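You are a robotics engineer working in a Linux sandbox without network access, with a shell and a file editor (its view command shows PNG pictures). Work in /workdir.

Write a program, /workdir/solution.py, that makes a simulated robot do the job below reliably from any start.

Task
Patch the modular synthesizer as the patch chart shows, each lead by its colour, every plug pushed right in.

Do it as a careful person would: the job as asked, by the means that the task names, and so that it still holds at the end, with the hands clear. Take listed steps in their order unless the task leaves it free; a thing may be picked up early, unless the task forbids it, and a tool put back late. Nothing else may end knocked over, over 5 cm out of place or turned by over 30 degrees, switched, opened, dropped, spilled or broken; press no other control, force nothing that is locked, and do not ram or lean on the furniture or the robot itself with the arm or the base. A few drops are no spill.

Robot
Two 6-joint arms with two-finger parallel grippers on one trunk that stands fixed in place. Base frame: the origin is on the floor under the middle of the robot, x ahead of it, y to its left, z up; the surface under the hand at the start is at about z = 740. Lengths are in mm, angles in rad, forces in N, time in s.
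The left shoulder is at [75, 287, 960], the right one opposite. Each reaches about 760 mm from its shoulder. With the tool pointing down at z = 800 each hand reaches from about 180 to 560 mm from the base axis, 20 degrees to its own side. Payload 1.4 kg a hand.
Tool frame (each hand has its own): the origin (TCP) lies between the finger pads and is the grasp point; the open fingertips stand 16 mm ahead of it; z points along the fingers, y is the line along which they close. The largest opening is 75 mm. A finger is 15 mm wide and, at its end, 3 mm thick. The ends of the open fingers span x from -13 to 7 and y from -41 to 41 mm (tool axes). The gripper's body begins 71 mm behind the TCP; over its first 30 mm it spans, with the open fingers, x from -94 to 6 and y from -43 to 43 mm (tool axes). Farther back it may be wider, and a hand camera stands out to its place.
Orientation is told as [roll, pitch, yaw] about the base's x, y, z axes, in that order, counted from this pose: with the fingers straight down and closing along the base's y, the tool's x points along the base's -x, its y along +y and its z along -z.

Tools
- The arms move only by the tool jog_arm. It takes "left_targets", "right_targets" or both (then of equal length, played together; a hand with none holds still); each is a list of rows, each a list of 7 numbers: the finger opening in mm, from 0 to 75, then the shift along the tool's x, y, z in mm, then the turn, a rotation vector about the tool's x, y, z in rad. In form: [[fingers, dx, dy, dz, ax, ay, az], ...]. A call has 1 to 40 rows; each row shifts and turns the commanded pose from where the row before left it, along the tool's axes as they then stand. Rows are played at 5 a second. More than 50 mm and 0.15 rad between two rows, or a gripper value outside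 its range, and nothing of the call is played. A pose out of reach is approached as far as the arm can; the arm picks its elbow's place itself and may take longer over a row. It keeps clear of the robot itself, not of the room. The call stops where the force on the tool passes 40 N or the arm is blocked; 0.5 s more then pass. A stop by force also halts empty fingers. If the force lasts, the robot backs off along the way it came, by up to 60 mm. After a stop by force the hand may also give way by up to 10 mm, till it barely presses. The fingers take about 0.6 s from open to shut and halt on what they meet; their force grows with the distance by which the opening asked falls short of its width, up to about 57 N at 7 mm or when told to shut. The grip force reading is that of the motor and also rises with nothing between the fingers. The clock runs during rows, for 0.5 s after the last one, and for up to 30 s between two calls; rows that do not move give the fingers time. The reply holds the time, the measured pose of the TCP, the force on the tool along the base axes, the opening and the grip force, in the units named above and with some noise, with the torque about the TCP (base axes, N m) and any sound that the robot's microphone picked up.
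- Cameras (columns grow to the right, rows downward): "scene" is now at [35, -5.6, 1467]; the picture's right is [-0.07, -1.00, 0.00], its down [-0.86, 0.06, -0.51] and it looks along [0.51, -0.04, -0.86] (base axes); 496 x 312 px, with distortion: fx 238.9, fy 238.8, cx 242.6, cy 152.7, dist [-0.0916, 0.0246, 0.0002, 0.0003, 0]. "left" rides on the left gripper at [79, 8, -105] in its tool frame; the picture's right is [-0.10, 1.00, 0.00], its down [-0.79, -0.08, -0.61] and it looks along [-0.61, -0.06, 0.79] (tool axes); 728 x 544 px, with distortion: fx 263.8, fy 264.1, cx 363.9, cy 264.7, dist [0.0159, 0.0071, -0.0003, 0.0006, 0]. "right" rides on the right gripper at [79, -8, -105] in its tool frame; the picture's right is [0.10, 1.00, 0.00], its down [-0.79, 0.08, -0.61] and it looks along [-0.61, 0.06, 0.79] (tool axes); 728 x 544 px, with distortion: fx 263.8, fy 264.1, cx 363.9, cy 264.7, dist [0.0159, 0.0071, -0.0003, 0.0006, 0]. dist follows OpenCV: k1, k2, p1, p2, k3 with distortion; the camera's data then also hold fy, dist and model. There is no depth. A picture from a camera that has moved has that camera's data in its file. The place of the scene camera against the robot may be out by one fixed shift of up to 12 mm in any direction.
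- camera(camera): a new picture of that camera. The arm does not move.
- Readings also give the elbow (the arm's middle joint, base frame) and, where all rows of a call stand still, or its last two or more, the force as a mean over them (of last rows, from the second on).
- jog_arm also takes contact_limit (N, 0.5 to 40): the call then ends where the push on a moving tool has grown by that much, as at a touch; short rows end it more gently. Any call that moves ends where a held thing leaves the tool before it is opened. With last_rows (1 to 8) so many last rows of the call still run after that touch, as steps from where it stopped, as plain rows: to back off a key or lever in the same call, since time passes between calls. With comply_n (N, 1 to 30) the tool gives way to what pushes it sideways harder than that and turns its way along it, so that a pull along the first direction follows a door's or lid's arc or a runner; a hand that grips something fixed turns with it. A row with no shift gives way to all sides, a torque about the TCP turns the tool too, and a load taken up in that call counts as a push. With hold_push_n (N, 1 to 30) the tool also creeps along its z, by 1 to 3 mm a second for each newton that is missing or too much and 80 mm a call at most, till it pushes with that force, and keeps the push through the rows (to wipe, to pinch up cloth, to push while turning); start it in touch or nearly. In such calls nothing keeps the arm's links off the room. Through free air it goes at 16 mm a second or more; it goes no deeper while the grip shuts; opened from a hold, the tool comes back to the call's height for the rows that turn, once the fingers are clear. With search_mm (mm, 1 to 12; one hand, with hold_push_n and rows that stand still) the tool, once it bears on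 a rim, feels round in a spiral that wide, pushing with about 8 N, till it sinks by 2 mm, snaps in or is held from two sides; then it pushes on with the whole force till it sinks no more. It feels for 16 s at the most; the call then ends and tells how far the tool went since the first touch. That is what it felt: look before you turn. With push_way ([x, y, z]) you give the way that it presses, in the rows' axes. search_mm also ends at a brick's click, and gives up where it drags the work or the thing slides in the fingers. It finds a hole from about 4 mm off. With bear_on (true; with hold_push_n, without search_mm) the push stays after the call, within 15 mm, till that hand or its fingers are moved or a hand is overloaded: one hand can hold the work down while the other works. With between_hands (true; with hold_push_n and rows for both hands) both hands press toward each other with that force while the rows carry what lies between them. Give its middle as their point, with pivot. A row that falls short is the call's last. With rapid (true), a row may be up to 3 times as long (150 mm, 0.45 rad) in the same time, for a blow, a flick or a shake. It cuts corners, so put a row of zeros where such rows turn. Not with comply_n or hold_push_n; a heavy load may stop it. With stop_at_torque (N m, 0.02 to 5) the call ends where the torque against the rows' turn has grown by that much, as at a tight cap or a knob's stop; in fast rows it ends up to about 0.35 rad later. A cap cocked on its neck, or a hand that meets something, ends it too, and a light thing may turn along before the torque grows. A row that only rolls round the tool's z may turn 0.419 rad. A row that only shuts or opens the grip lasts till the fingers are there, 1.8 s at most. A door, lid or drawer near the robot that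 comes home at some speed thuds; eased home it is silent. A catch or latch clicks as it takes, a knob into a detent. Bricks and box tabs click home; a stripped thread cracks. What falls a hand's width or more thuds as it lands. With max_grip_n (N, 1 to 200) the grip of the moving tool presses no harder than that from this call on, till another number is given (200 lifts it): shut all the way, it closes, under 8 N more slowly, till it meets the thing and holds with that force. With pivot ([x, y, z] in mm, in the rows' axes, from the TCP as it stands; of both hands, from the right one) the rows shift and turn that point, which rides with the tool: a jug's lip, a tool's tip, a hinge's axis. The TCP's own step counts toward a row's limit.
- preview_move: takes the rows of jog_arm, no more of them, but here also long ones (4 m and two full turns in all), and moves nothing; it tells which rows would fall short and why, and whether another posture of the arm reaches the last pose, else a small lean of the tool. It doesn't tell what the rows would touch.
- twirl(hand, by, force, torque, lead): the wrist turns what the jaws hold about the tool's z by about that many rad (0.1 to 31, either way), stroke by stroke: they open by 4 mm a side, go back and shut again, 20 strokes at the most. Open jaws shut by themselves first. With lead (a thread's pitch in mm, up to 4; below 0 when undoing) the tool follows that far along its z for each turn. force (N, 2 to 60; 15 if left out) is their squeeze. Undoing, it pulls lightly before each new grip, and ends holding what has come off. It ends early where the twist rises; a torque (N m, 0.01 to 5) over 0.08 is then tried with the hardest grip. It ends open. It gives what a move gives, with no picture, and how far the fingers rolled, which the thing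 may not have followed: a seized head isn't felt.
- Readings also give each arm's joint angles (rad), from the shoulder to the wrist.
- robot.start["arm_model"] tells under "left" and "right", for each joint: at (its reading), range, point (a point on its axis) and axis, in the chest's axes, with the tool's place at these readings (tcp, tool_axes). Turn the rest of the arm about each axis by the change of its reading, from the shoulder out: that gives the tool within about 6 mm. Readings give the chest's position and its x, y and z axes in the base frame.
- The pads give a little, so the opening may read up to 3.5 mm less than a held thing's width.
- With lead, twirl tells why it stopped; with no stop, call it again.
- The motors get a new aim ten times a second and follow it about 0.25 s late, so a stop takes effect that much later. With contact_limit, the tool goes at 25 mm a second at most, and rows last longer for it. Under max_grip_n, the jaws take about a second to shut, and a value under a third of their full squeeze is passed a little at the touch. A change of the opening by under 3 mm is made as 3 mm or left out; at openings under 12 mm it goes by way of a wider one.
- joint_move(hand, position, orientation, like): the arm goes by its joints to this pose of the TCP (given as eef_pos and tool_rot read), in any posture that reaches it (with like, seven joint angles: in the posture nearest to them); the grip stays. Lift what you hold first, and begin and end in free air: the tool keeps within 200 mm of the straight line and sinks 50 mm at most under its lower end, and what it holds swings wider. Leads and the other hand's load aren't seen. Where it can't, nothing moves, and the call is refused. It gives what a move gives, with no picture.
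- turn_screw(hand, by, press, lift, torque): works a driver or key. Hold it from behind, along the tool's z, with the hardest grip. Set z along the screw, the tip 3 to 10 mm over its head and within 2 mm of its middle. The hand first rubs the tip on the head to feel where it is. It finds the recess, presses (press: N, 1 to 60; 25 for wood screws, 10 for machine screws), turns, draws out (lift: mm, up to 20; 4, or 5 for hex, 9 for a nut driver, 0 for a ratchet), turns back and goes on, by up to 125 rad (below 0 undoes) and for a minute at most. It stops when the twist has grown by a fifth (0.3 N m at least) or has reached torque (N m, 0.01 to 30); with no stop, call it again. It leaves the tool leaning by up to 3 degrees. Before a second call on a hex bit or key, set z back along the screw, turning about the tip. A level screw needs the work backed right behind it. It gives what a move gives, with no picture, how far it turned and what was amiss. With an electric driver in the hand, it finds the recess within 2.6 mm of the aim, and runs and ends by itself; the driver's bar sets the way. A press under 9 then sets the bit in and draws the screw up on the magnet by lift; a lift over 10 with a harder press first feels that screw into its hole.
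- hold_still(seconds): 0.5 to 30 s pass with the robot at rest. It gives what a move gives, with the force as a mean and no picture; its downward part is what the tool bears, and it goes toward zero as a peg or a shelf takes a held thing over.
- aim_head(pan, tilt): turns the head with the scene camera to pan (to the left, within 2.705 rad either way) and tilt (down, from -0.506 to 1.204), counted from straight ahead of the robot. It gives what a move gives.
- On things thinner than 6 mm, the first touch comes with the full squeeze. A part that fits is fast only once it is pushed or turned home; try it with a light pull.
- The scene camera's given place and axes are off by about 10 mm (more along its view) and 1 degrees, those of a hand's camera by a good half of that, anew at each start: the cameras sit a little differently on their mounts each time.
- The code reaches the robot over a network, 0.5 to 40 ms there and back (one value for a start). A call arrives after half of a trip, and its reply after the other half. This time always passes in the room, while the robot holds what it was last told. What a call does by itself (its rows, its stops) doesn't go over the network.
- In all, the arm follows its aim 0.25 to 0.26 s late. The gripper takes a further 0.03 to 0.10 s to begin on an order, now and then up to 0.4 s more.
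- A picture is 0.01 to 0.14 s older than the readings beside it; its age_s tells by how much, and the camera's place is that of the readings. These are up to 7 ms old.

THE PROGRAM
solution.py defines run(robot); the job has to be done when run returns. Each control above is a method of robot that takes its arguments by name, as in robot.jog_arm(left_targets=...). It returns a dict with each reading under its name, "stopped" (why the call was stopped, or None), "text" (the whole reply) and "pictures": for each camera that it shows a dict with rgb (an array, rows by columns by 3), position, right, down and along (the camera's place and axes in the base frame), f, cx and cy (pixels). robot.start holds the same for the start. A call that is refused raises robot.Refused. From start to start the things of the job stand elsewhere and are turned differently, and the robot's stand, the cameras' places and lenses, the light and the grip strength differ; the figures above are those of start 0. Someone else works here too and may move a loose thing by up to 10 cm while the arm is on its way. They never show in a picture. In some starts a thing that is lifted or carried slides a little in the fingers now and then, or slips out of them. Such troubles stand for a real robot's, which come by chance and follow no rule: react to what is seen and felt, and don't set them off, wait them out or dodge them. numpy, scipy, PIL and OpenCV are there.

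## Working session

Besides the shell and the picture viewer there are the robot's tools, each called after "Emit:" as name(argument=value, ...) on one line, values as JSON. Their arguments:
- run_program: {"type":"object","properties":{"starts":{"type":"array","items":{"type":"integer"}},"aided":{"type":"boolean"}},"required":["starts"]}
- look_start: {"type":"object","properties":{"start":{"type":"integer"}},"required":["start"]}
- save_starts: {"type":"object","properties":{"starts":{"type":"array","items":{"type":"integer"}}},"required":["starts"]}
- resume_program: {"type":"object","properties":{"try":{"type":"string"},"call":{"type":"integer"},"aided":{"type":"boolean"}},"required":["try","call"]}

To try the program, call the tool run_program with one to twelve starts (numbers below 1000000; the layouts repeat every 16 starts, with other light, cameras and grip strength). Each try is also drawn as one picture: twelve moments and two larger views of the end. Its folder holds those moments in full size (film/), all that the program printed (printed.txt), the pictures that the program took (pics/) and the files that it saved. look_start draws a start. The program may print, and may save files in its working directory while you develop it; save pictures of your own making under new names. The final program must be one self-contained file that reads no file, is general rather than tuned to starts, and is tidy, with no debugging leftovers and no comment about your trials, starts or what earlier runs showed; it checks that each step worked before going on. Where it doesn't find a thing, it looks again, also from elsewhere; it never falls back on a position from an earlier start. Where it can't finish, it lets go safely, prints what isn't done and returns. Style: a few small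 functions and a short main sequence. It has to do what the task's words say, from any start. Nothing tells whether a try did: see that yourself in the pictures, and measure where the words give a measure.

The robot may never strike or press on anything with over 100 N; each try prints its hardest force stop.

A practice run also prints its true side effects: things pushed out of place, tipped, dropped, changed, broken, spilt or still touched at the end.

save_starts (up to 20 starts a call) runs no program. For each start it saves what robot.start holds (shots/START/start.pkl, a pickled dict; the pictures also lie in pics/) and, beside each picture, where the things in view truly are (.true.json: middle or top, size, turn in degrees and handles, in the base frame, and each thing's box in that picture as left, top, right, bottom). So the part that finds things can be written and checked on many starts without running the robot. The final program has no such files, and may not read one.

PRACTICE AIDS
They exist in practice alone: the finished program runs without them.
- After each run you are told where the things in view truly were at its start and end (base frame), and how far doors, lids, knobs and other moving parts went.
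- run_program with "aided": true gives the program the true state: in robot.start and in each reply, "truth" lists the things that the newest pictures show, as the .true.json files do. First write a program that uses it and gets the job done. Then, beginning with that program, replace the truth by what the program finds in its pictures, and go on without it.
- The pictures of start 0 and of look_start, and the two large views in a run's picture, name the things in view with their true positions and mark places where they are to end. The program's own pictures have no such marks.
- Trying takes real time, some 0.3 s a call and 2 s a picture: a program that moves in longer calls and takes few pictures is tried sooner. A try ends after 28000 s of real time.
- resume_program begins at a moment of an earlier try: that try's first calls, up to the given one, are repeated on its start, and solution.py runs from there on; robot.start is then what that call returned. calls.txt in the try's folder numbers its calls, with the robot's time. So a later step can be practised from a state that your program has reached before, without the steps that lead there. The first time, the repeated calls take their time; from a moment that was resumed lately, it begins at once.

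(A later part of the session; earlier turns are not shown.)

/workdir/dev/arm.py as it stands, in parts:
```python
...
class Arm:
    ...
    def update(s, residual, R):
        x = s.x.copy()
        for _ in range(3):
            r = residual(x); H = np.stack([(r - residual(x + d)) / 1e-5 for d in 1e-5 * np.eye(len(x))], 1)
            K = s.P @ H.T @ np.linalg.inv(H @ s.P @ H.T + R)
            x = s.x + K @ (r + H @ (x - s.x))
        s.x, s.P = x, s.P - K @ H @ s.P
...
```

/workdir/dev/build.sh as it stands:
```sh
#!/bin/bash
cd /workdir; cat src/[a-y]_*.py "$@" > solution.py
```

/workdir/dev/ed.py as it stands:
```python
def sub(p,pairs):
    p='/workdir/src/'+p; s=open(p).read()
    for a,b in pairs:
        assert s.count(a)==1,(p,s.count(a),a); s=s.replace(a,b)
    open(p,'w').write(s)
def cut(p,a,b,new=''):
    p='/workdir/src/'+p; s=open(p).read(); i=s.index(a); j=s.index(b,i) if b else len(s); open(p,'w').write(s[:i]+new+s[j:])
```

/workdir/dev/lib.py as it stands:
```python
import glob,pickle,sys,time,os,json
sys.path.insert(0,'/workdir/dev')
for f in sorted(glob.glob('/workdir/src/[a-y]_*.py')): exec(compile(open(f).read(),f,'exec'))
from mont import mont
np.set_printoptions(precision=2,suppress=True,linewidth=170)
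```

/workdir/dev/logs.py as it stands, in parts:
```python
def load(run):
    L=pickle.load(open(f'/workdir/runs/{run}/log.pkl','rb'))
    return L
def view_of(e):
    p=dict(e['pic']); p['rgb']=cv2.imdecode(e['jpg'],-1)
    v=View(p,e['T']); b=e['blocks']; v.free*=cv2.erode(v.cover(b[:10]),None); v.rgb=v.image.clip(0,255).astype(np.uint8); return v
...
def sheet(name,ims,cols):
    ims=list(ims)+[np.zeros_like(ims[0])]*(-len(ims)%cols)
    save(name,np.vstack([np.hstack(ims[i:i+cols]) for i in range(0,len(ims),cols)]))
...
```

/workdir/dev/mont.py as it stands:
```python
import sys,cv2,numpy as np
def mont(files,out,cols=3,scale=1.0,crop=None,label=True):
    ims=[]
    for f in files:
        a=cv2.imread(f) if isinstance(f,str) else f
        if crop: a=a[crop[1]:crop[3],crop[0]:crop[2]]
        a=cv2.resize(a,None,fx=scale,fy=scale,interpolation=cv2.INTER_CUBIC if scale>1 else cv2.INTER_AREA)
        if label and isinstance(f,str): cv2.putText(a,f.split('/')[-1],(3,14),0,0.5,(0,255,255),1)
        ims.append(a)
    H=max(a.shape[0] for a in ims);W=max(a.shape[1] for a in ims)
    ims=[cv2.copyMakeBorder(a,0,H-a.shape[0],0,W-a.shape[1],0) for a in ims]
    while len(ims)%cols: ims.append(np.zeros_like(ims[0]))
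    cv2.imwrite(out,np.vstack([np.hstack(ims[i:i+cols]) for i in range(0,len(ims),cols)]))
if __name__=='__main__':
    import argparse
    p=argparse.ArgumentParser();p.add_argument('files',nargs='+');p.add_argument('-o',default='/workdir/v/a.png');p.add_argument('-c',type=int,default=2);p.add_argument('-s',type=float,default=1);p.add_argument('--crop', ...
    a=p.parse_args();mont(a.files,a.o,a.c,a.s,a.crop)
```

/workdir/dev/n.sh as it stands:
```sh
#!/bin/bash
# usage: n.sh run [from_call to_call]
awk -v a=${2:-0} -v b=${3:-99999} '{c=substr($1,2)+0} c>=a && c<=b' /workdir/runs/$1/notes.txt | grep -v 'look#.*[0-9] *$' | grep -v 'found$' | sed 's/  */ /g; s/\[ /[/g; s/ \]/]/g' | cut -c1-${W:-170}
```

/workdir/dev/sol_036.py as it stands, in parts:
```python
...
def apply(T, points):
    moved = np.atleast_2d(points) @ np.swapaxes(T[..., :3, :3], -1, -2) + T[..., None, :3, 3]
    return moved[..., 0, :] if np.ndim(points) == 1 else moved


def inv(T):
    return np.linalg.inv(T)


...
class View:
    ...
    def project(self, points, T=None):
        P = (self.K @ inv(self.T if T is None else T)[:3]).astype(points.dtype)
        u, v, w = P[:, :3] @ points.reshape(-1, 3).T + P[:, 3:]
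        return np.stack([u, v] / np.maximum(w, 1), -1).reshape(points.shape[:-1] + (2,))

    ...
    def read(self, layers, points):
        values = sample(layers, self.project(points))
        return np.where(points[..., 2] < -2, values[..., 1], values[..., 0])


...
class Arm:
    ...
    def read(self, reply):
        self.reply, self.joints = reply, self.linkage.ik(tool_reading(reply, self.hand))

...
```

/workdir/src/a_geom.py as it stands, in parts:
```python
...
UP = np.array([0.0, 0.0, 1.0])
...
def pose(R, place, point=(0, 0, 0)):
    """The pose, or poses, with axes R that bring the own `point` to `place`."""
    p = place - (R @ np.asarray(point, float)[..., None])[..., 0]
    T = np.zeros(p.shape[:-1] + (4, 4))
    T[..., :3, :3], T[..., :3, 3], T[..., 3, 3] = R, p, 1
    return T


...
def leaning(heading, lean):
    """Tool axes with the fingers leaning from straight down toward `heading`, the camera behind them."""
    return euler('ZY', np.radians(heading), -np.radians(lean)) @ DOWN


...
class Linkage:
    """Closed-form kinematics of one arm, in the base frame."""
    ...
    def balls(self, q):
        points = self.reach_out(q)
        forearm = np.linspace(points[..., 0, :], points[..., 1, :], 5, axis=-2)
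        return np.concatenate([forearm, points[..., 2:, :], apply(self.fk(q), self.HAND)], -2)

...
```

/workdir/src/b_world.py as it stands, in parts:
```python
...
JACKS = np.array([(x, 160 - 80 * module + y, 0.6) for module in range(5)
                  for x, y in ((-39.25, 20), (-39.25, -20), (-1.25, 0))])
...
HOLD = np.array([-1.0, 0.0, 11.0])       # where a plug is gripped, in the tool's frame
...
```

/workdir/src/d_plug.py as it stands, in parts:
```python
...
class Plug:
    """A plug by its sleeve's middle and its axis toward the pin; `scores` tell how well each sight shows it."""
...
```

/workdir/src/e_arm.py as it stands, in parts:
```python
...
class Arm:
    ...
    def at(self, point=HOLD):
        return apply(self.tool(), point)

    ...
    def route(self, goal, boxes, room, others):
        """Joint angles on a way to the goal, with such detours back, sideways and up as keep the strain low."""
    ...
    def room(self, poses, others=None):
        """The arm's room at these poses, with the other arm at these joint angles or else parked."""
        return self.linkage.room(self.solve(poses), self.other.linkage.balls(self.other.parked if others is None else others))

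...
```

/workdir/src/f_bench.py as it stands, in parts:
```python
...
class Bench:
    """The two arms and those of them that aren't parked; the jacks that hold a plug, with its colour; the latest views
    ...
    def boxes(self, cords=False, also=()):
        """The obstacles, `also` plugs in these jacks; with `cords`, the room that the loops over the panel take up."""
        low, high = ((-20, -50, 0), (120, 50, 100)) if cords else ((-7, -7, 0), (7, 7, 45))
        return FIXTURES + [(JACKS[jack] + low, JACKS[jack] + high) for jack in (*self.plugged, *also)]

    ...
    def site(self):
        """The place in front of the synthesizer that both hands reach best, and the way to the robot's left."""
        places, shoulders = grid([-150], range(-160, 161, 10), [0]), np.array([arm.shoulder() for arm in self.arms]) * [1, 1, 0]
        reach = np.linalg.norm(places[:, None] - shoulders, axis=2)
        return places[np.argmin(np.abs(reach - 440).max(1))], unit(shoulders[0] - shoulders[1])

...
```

View /workdir/v/a.png

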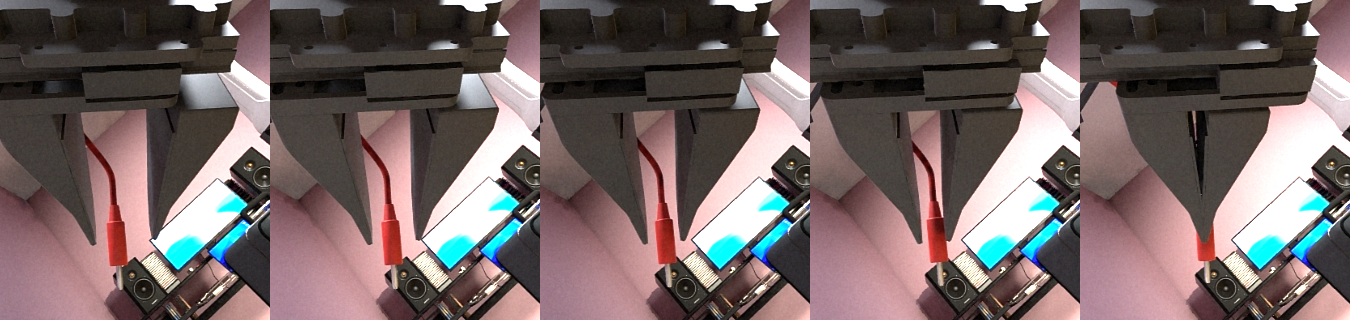

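```bash
cd /workdir
cat > dev/hm.py <<'E'
# usage: hm.py run:call ...  last view before a 'hanging' note at this call, with true plugs marked
exec(open('/workdir/dev/lib.py').read()); exec(open('/workdir/dev/logs.py').read())
import re
ims=[]
for arg in sys.argv[1:]:
    run,call=arg.split(':'); L=load(run)
    for l in open(f'/workdir/runs/{run}/notes.txt'):
        if int(l[1:].split()[0])>int(call): break
        if '===== patch' in l: colour=l.split()[-1]
    for e in [e for e in L if e['call']<=int(call)][-3:]:
        v=view_of(e); im=cv2.convertScaleAbs(v.rgb,alpha=1.5); P=[(apply(inv(e['panel']),np.array(t['centre'],float)),t['tilt']) for t in e['truth'] if t['name']==colour+' plug']
        for p,t in P: cv2.circle(im,tuple(int(x) for x in v.project(p)),25,(255,255,0),1)
        print(arg,e['call'],e['placed'],[(p.round().tolist(),t) for p,t in P])
        ims.append(cv2.resize(im[::-1,::-1],None,fx=.6,fy=.6,interpolation=cv2.INTER_AREA))
sheet('a.png',ims,3)
E
for r in 6 13 3; do grep "hanging *$" runs/036_start$r/notes.txt | cut -d' ' -f1 | tr '\n' ' '; echo; done
```

```text
[62 [81 [99 [115 [117 [145 [147 [154 [156 [470 [479 [481 [575 [578 [585 [587 
[466 [468 [475 [477 
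[54 [251 [254 [261 [263 [270 [272 [280 [282 [291 [294 [302 [304 [313 [315 [695 [904 [906 
```

```bash
cd /workdir && python dev/hm.py 036_start6:147 036_start6:578 036_start13:468 036_start3:254
```

```text
036_start6:147 143 True [([-131.0, -117.0, 155.0], 36), ([-95.0, -94.0, 434.0], 103)]
036_start6:147 145 True [([-131.0, -118.0, 157.0], 36), ([-95.0, -94.0, 436.0], 104)]
036_start6:147 147 True [([-131.0, -118.0, 158.0], 36), ([-95.0, -94.0, 436.0], 104)]
036_start6:578 573 True [([-132.0, -144.0, 142.0], 59), ([-100.0, -119.0, 421.0], 119)]
036_start6:578 575 True [([-132.0, -144.0, 142.0], 59), ([-100.0, -119.0, 421.0], 119)]
036_start6:578 578 True [([-132.0, -144.0, 142.0], 59), ([-100.0, -118.0, 421.0], 119)]
036_start13:468 464 True [([-254.0, 39.0, 294.0], 65), ([-89.0, 25.0, 426.0], 105)]
036_start13:468 466 True [([-252.0, 24.0, 293.0], 67), ([-88.0, 25.0, 426.0], 105)]
036_start13:468 468 True [([-253.0, 51.0, 291.0], 66), ([-88.0, 25.0, 427.0], 105)]
036_start3:254 249 True [([-78.0, -42.0, 426.0], 104), ([-186.0, -84.0, 400.0], 45)]
036_start3:254 251 True [([-78.0, -41.0, 426.0], 104), ([-186.0, -83.0, 400.0], 45)]
036_start3:254 254 True [([-78.0, -40.0, 426.0], 104), ([-186.0, -83.0, 399.0], 45)]
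```

View /workdir/v/a.png

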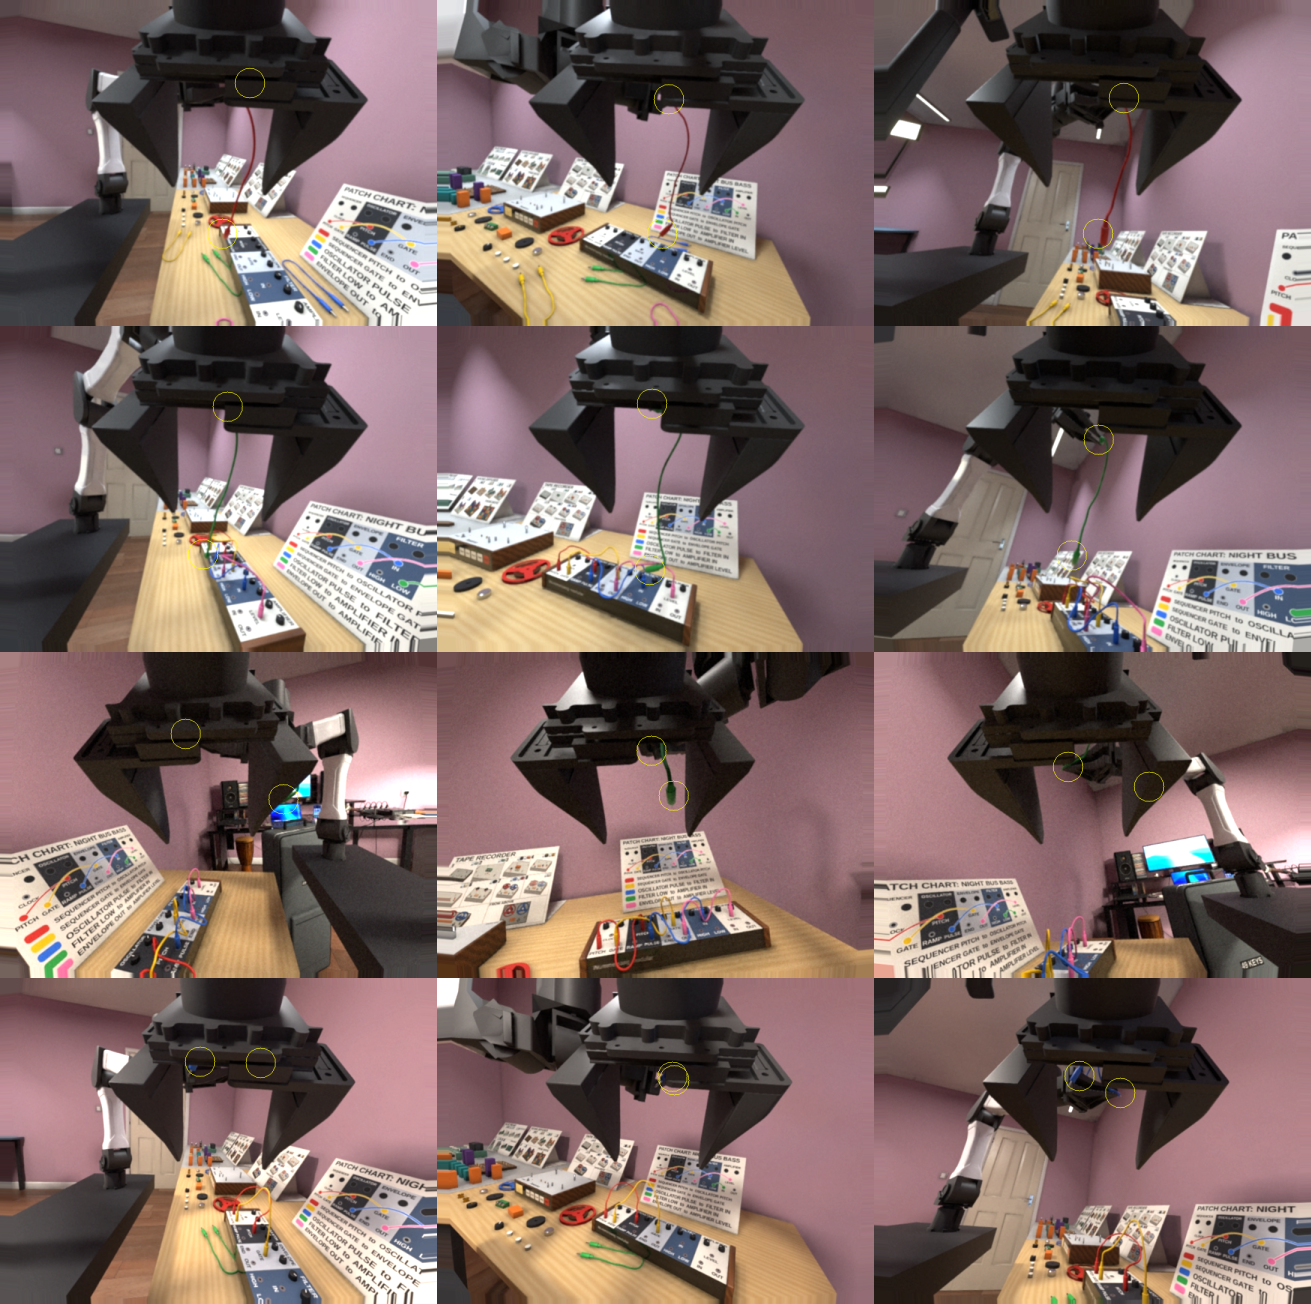

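```bash
cd /workdir && cat > dev/m38.py <<'E'
exec(open('/workdir/dev/lib.py').read())
class R: start=pickle.load(open('/workdir/shots/0/start.pkl','rb'))
def note(*a): pass
def restore(run,call):
    b=Bench(R); st=pickle.load(open(f'/workdir/runs/{run}/states.pkl','rb'))[call]
    b.plugged=st['plugged']; b.home=st['home']; b.out=set(b.arms)
    for a,d in zip(b.arms,st['arms']): a.__dict__.update(d); a.held=a.held and Plug(*a.held)
    return b
if __name__=='__main__':
  Ls,Rs=Linkage(1),Linkage(-1)
  for l,r in (([-79,-24,197,6,151,141],[85,8,209,15,228,45]),([-73,-6,164,53,154,143],[84,39,175,33,238,38]),([-86,18,185,40,99,22],[80,7,121,101,158,-125])):
    print(Ls.room(np.array(l)/100,Rs.balls(np.array(r)/100)))
  for run,call in (('036_start1',130),('036_start13',454),('036_start3',239),('036_start4',62)):
    b=restore(run,call); site,left=b.site(); ahead=np.degrees(np.arctan2(-left[0],left[1])); L,Rr=b.arms
    goals={arm: pose(leaning(ahead-55*arm.side,45),site+80*arm.side*left+280*UP,HOLD) for arm in b.arms}
    W=[np.vstack([a.joints,a.route(goals[a],b.boxes(),30,None)])[::2] for a in b.arms]
    print(run,L.joints,Rr.joints,L.at(),Rr.at())
    print(np.array([L.linkage.room(W[0],Rr.linkage.balls(q)) for q in W[1]]).round().astype(int))
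E
python dev/m38.py
cat > dev/x4.py <<'E'

def run(robot):
    z = [0] * 6
    def show(t, r): print(t, r['time_s'], r['left_eef_pos'], r['left_tool_rot'], r['left_finger_gap'], r['right_finger_gap'], r['left_gripper_force'], r['right_gripper_force'], r['stopped'])
    r = robot.jog_arm(left_targets=[[75, 0, 0, -10, 0, 0, 0]] * 2, right_targets=[[0] + z] * 2); show('a', r)
    P, O, J = r['left_eef_pos'], r['left_tool_rot'], r['left_joint angles']
    r = robot.joint_move(hand='left', position=P, orientation=O, like=J); show('same', r); print(r['text'][:200])
    r = robot.jog_arm(left_targets=[[75, 0, 0, -20, 0, 0, 0]] * 3); r = robot.jog_arm(left_targets=[[75, 0, 0, 20, 0, 0, 0]] * 3); show('there and back', r)
    r = robot.joint_move(hand='left', position=[P[0], P[1] + 50, P[2]], orientation=O, like=J); show('+50', r)
    r = robot.jog_arm(left_targets=[[75] + z] * 3); show('still', r)
    for n in (10, 6):
        r = robot.jog_arm(left_targets=[[0] + z], max_grip_n=n); show(f'shut{n}', r)
        r = robot.jog_arm(left_targets=[[0] + z] * 5); show('more', r)
        r = robot.jog_arm(left_targets=[[0] + z] * 2, max_grip_n=200); show('firm', r)
        r = robot.jog_arm(left_targets=[[75] + z] * 4); show('open', r)
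E
dev/build.sh dev/x4.py
```

```text
19.84756106202667
-19.6566590543718
-3.8981757491710454
036_start1 [-0.82 -0.17  2.02 -0.29  1.45  1.82] [ 0.9   0.23  2.15 -0.12  2.55  0.63] [-88.38  91.43 425.14] [-93.61  35.01 140.06]
[[ 49  48  53  57  51  43  40]
 [ 23  23  27  32  32  30  29]
 [  1   5  12  19  18  19  23]
 [ -6   2   5   7  10  15  23]
 [-14  -7  -4   1   8  17  30]
 [-21 -12  -5   3  13  26  42]
 [-21  -8   1  12  24  38  53]]
036_start13 [-0.77 -0.05  1.62  0.41  1.47  1.76] [0.88 0.55 1.72 0.18 2.63 0.5 ] [-82.67  35.17 410.2 ] [-55.7   -6.57 120.67]
[[ 24  24  22  15  11  10   4]
 [ -9  -5  -3   1   4   0   1]
 [-19 -11  -5  -5  -3   3  14]
 [-22 -11  -5   3  11  16  24]
 [-11  -4  -1   3  10  20  33]
 [-18  -6   0   8  19  32  49]
 [-15   2  11  21  33  47  65]]
036_start3 [-0.94  0.43  1.84  0.13  0.65  0.24] [ 0.85  0.19  0.95  1.1   1.68 -1.79] [-74.24 -12.91 141.68] [-89.63 -37.27 428.08]
[[ 55  23   4   4   3   3   0]
 [ 46  14  -1   0   1  -4  -3]
 [ 35   8  -2  -3  -5  -8  -2]
 [ 22   4  -4  -3 -10  -7   4]
 [ 12   2  -8  -9 -10  -1  15]
 [  7  -7  -7 -10  -4  11  30]
 [ -5  -9  -8  -5   9  29  48]]
036_start4 [-0.8  -0.12  1.98 -0.29  1.45  1.85] [ 0.61  0.01  2.49 -0.65  1.56  0.1 ] [-91.67  -1.74 426.3 ] [-111.73  -43.79  159.78]
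[[ 65  72  69  67  65  64  65]
 [ 42  49  48  47  48  49  53]
 [ 22  30  31  32  35  39  46]
 [  5  14  16  20  25  32  43]
 [ -9   1   5  11  19  29  44]
 [-20  -9  -2   6  17  30  47]
 [-27 -15  -5   5  18  32  49]]
```

Emit:
resume_program(try="036_start4", call=1, aided=true)

```text
start 4: the program ran to its end; ended at 30 s after 14 calls; force stops 0; side effects: none; picture: runs/038_start4/film.png
truly, at the start (base frame, mm): red patch lead middle [412.0, 19.0, 743.0]; red plug middle [405.0, -77.0, 745.0], turned 163.0 degrees; red plug middle [365.0, -65.0, 745.0], turned 164.0 degrees; yellow patch lead middle [339.0, 203.0, 743.0]; yellow plug middle [352.0, 299.0, 745.0], turned -20.0 degrees; yellow plug middle [391.0, 284.0, 745.0], turned -20.0 degrees; blue patch lead middle [698.0, -86.0, 743.0]; blue plug middle [683.0, -184.0, 745.0], turned 155.0 degrees; green patch lead middle [376.0, 103.0, 743.0]; green plug middle [381.0, 200.0, 745.0], turned -15.0 degrees; green plug middle [421.0, 189.0, 745.0], turned -15.0 degrees; pink patch lead middle [505.0, -181.0, 743.0]; pink plug middle [469.0, -271.0, 745.0], turned 146.0 degrees; pink plug middle [434.0, -248.0, 745.0], turned 146.0 degrees; roller cap middle [310.0, 346.0, 746.0], turned -90.0 degrees; modular synthesizer middle [539.0, 2.0, 770.0], turned -90.0 degrees
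truly, at the end (base frame, mm): red patch lead middle [412.0, 19.0, 743.0]; red plug middle [405.0, -77.0, 745.0], turned 163.0 degrees; red plug middle [365.0, -65.0, 745.0], turned 164.0 degrees; yellow patch lead middle [339.0, 203.0, 743.0]; yellow plug middle [352.0, 299.0, 745.0], turned -20.0 degrees; yellow plug middle [391.0, 284.0, 745.0], turned -20.0 degrees; blue patch lead middle [698.0, -86.0, 743.0]; green patch lead middle [376.0, 103.0, 743.0]; green plug middle [381.0, 200.0, 745.0], turned -15.0 degrees; green plug middle [421.0, 189.0, 745.0], turned -15.0 degrees; pink patch lead middle [505.0, -181.0, 743.0]; pink plug middle [469.0, -271.0, 745.0], turned 146.0 degrees; pink plug middle [434.0, -248.0, 745.0], turned 146.0 degrees; speed knob middle [308.0, 515.0, 748.0], turned -40.0 degrees; roller cap middle [310.0, 450.0, 746.0], turned -90.0 degrees; head cover middle [370.0, 560.0, 752.0], turned -96.0 degrees
a 5.1 [199.9, 475.7, 1026.8] [0.005, -0.278, 0.902] 75.0 0.0 0.0 40.3 None
same 5.9 [200.0, 475.6, 1026.8] [0.005, -0.278, 0.902] 75.0 0.0 0.1 40.3 None
time_s: 5.9
left_eef_pos: [200.0, 475.6, 1026.8]
left_tool_rot: [0.005, -0.278, 0.902]
left_wrist_force: [0.1, -0.5, 0.6]
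left_ft_torque: [0.03, -0.02, -0.03]
left_finger_gap: 75.0
left_gripper_force:
there and back 8.2 [199.7, 476.6, 1029.7] [0.005, -0.277, 0.902] 75.0 0.0 0.1 40.0 None
+50 9.0 [198.8, 521.2, 1026.3] [0.007, -0.27, 0.904] 75.0 0.0 0.1 39.9 None
still 10.2 [198.2, 522.0, 1025.9] [0.009, -0.269, 0.906] 75.0 0.0 0.1 40.5 None
shut10 15.5 [199.3, 524.5, 1025.8] [0.005, -0.272, 0.902] 0.0 0.0 0.0 40.0 None
more 17.1 [199.3, 524.5, 1025.8] [0.005, -0.272, 0.902] 0.0 0.0 0.1 39.9 None
firm 18.0 [199.3, 524.5, 1025.9] [0.005, -0.272, 0.902] 0.0 0.0 0.1 40.1 None
open 19.8 [199.3, 524.6, 1025.9] [0.005, -0.274, 0.902] 74.8 0.0 0.0 40.3 None
shut6 25.1 [199.3, 524.8, 1026.1] [0.005, -0.274, 0.902] 0.0 0.0 18.4 40.3 None
more 26.7 [199.3, 524.8, 1026.2] [0.005, -0.274, 0.902] 0.0 0.0 18.8 40.2 None
firm 27.6 [199.3, 524.9, 1026.2] [0.005, -0.274, 0.902] 0.0 0.0 18.4 40.2 None
open 29.6 [199.6, 524.8, 1026.3] [0.005, -0.274, 0.902] 74.9 0.0 0.0 40.8 None
```

```bash
cd /workdir && cat > dev/zh.py <<'E'
# usage: zh.py run colour : z history of the seated plugs
exec(open('/workdir/dev/lib.py').read()); exec(open('/workdir/dev/logs.py').read())
H={}
for e in load(sys.argv[1]):
    for t in e['truth']:
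        if t['name']==sys.argv[2]+' plug' and 795<t['centre'][2]<808:
            j=int(np.linalg.norm(JACKS-apply(inv(e['panel']),np.array(t['centre'],float)),axis=1).argmin()); h=H.setdefault(j,[]); v=(t['centre'][2],t['tilt'])
            if not h or h[-1][1]!=v: h.append((e['call'],v))
print(H)
E
python dev/zh.py 036_start8 red; python dev/zh.py 036_start13 yellow; python dev/zh.py 036_start13 blue; W=120 dev/n.sh 036_start8 60 76;  W=120 dev/n.sh 036_start13 147 165
```

```text
{0: [(74, (801.0, 1)), (91, (802.0, 0)), (162, (802.0, 2)), (188, (802.0, 1)), (263, (802.0, 0))], 5: [(91, (801.0, 1)), (144, (801.0, 0))]}
{8: [(146, (801.0, 0)), (174, (801.0, 1)), (241, (801.0, 0)), (259, (801.0, 1))], 1: [(164, (801.0, 1)), (174, (802.0, 1)), (247, (802.0, 0)), (259, (802.0, 1)), (277, (802.0, 0)), (351, (802.0, 1)), (373, (802.0, 0))]}
{11: [(241, (801.0, 0)), (385, (801.0, 1)), (445, (801.0, 0))], 4: [(259, (804.0, 1)), (277, (803.0, 0)), (373, (803.0, 1))]}
[60 163s] down P([2. -1. 8.] [86 0 50] [26 27 90]) gap 9.7
[60 163s] ===== plug_in red
[62 172s] plan 0.3 [('left', 0), ('right', 5)]
[65 180s] true [1.9 1. -0.1] tilt 2 est 1
[65 180s] held P([1.2 -1.5 8.2] [87 -1 50] [79]) strain 0.0
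[70 189s] trail [-5.9 -1.3 -1.] [-2.1 0.3 -2.1] [-1.4 -0.1 -3.5]
[71 195s] ['heard: snap']
[71 195s] push [-1.4 -2.1 -14.] [-0.1 -0.4 -0.8]
[74 201s] standing? 0 [-0.1 -0.3 0.4] [0.9]
[75 204s] ===== second red
[147 412s] ===== second yellow
[152 428s] true [-0. -0.3 0.9] tilt 1 est 1
[152 428s] held P([3.4 -0.6 15.5] [87 1 50] [82]) strain 0.2
[160 443s] trail [-5.2 0.7 -0.6] [-1.9 0.8 -0.3] [-0.2 0.5 -1.3] [0.4 0.2 -3.1]
[161 448s] ['heard: snap']
[161 448s] push [-0.3 -0.9 -14.1] [-0.7 -0.7 0.3]
[164 460s] standing? 1 [0. 0.2 0.4] [0.8]
[165 463s] ===== patch blue
```

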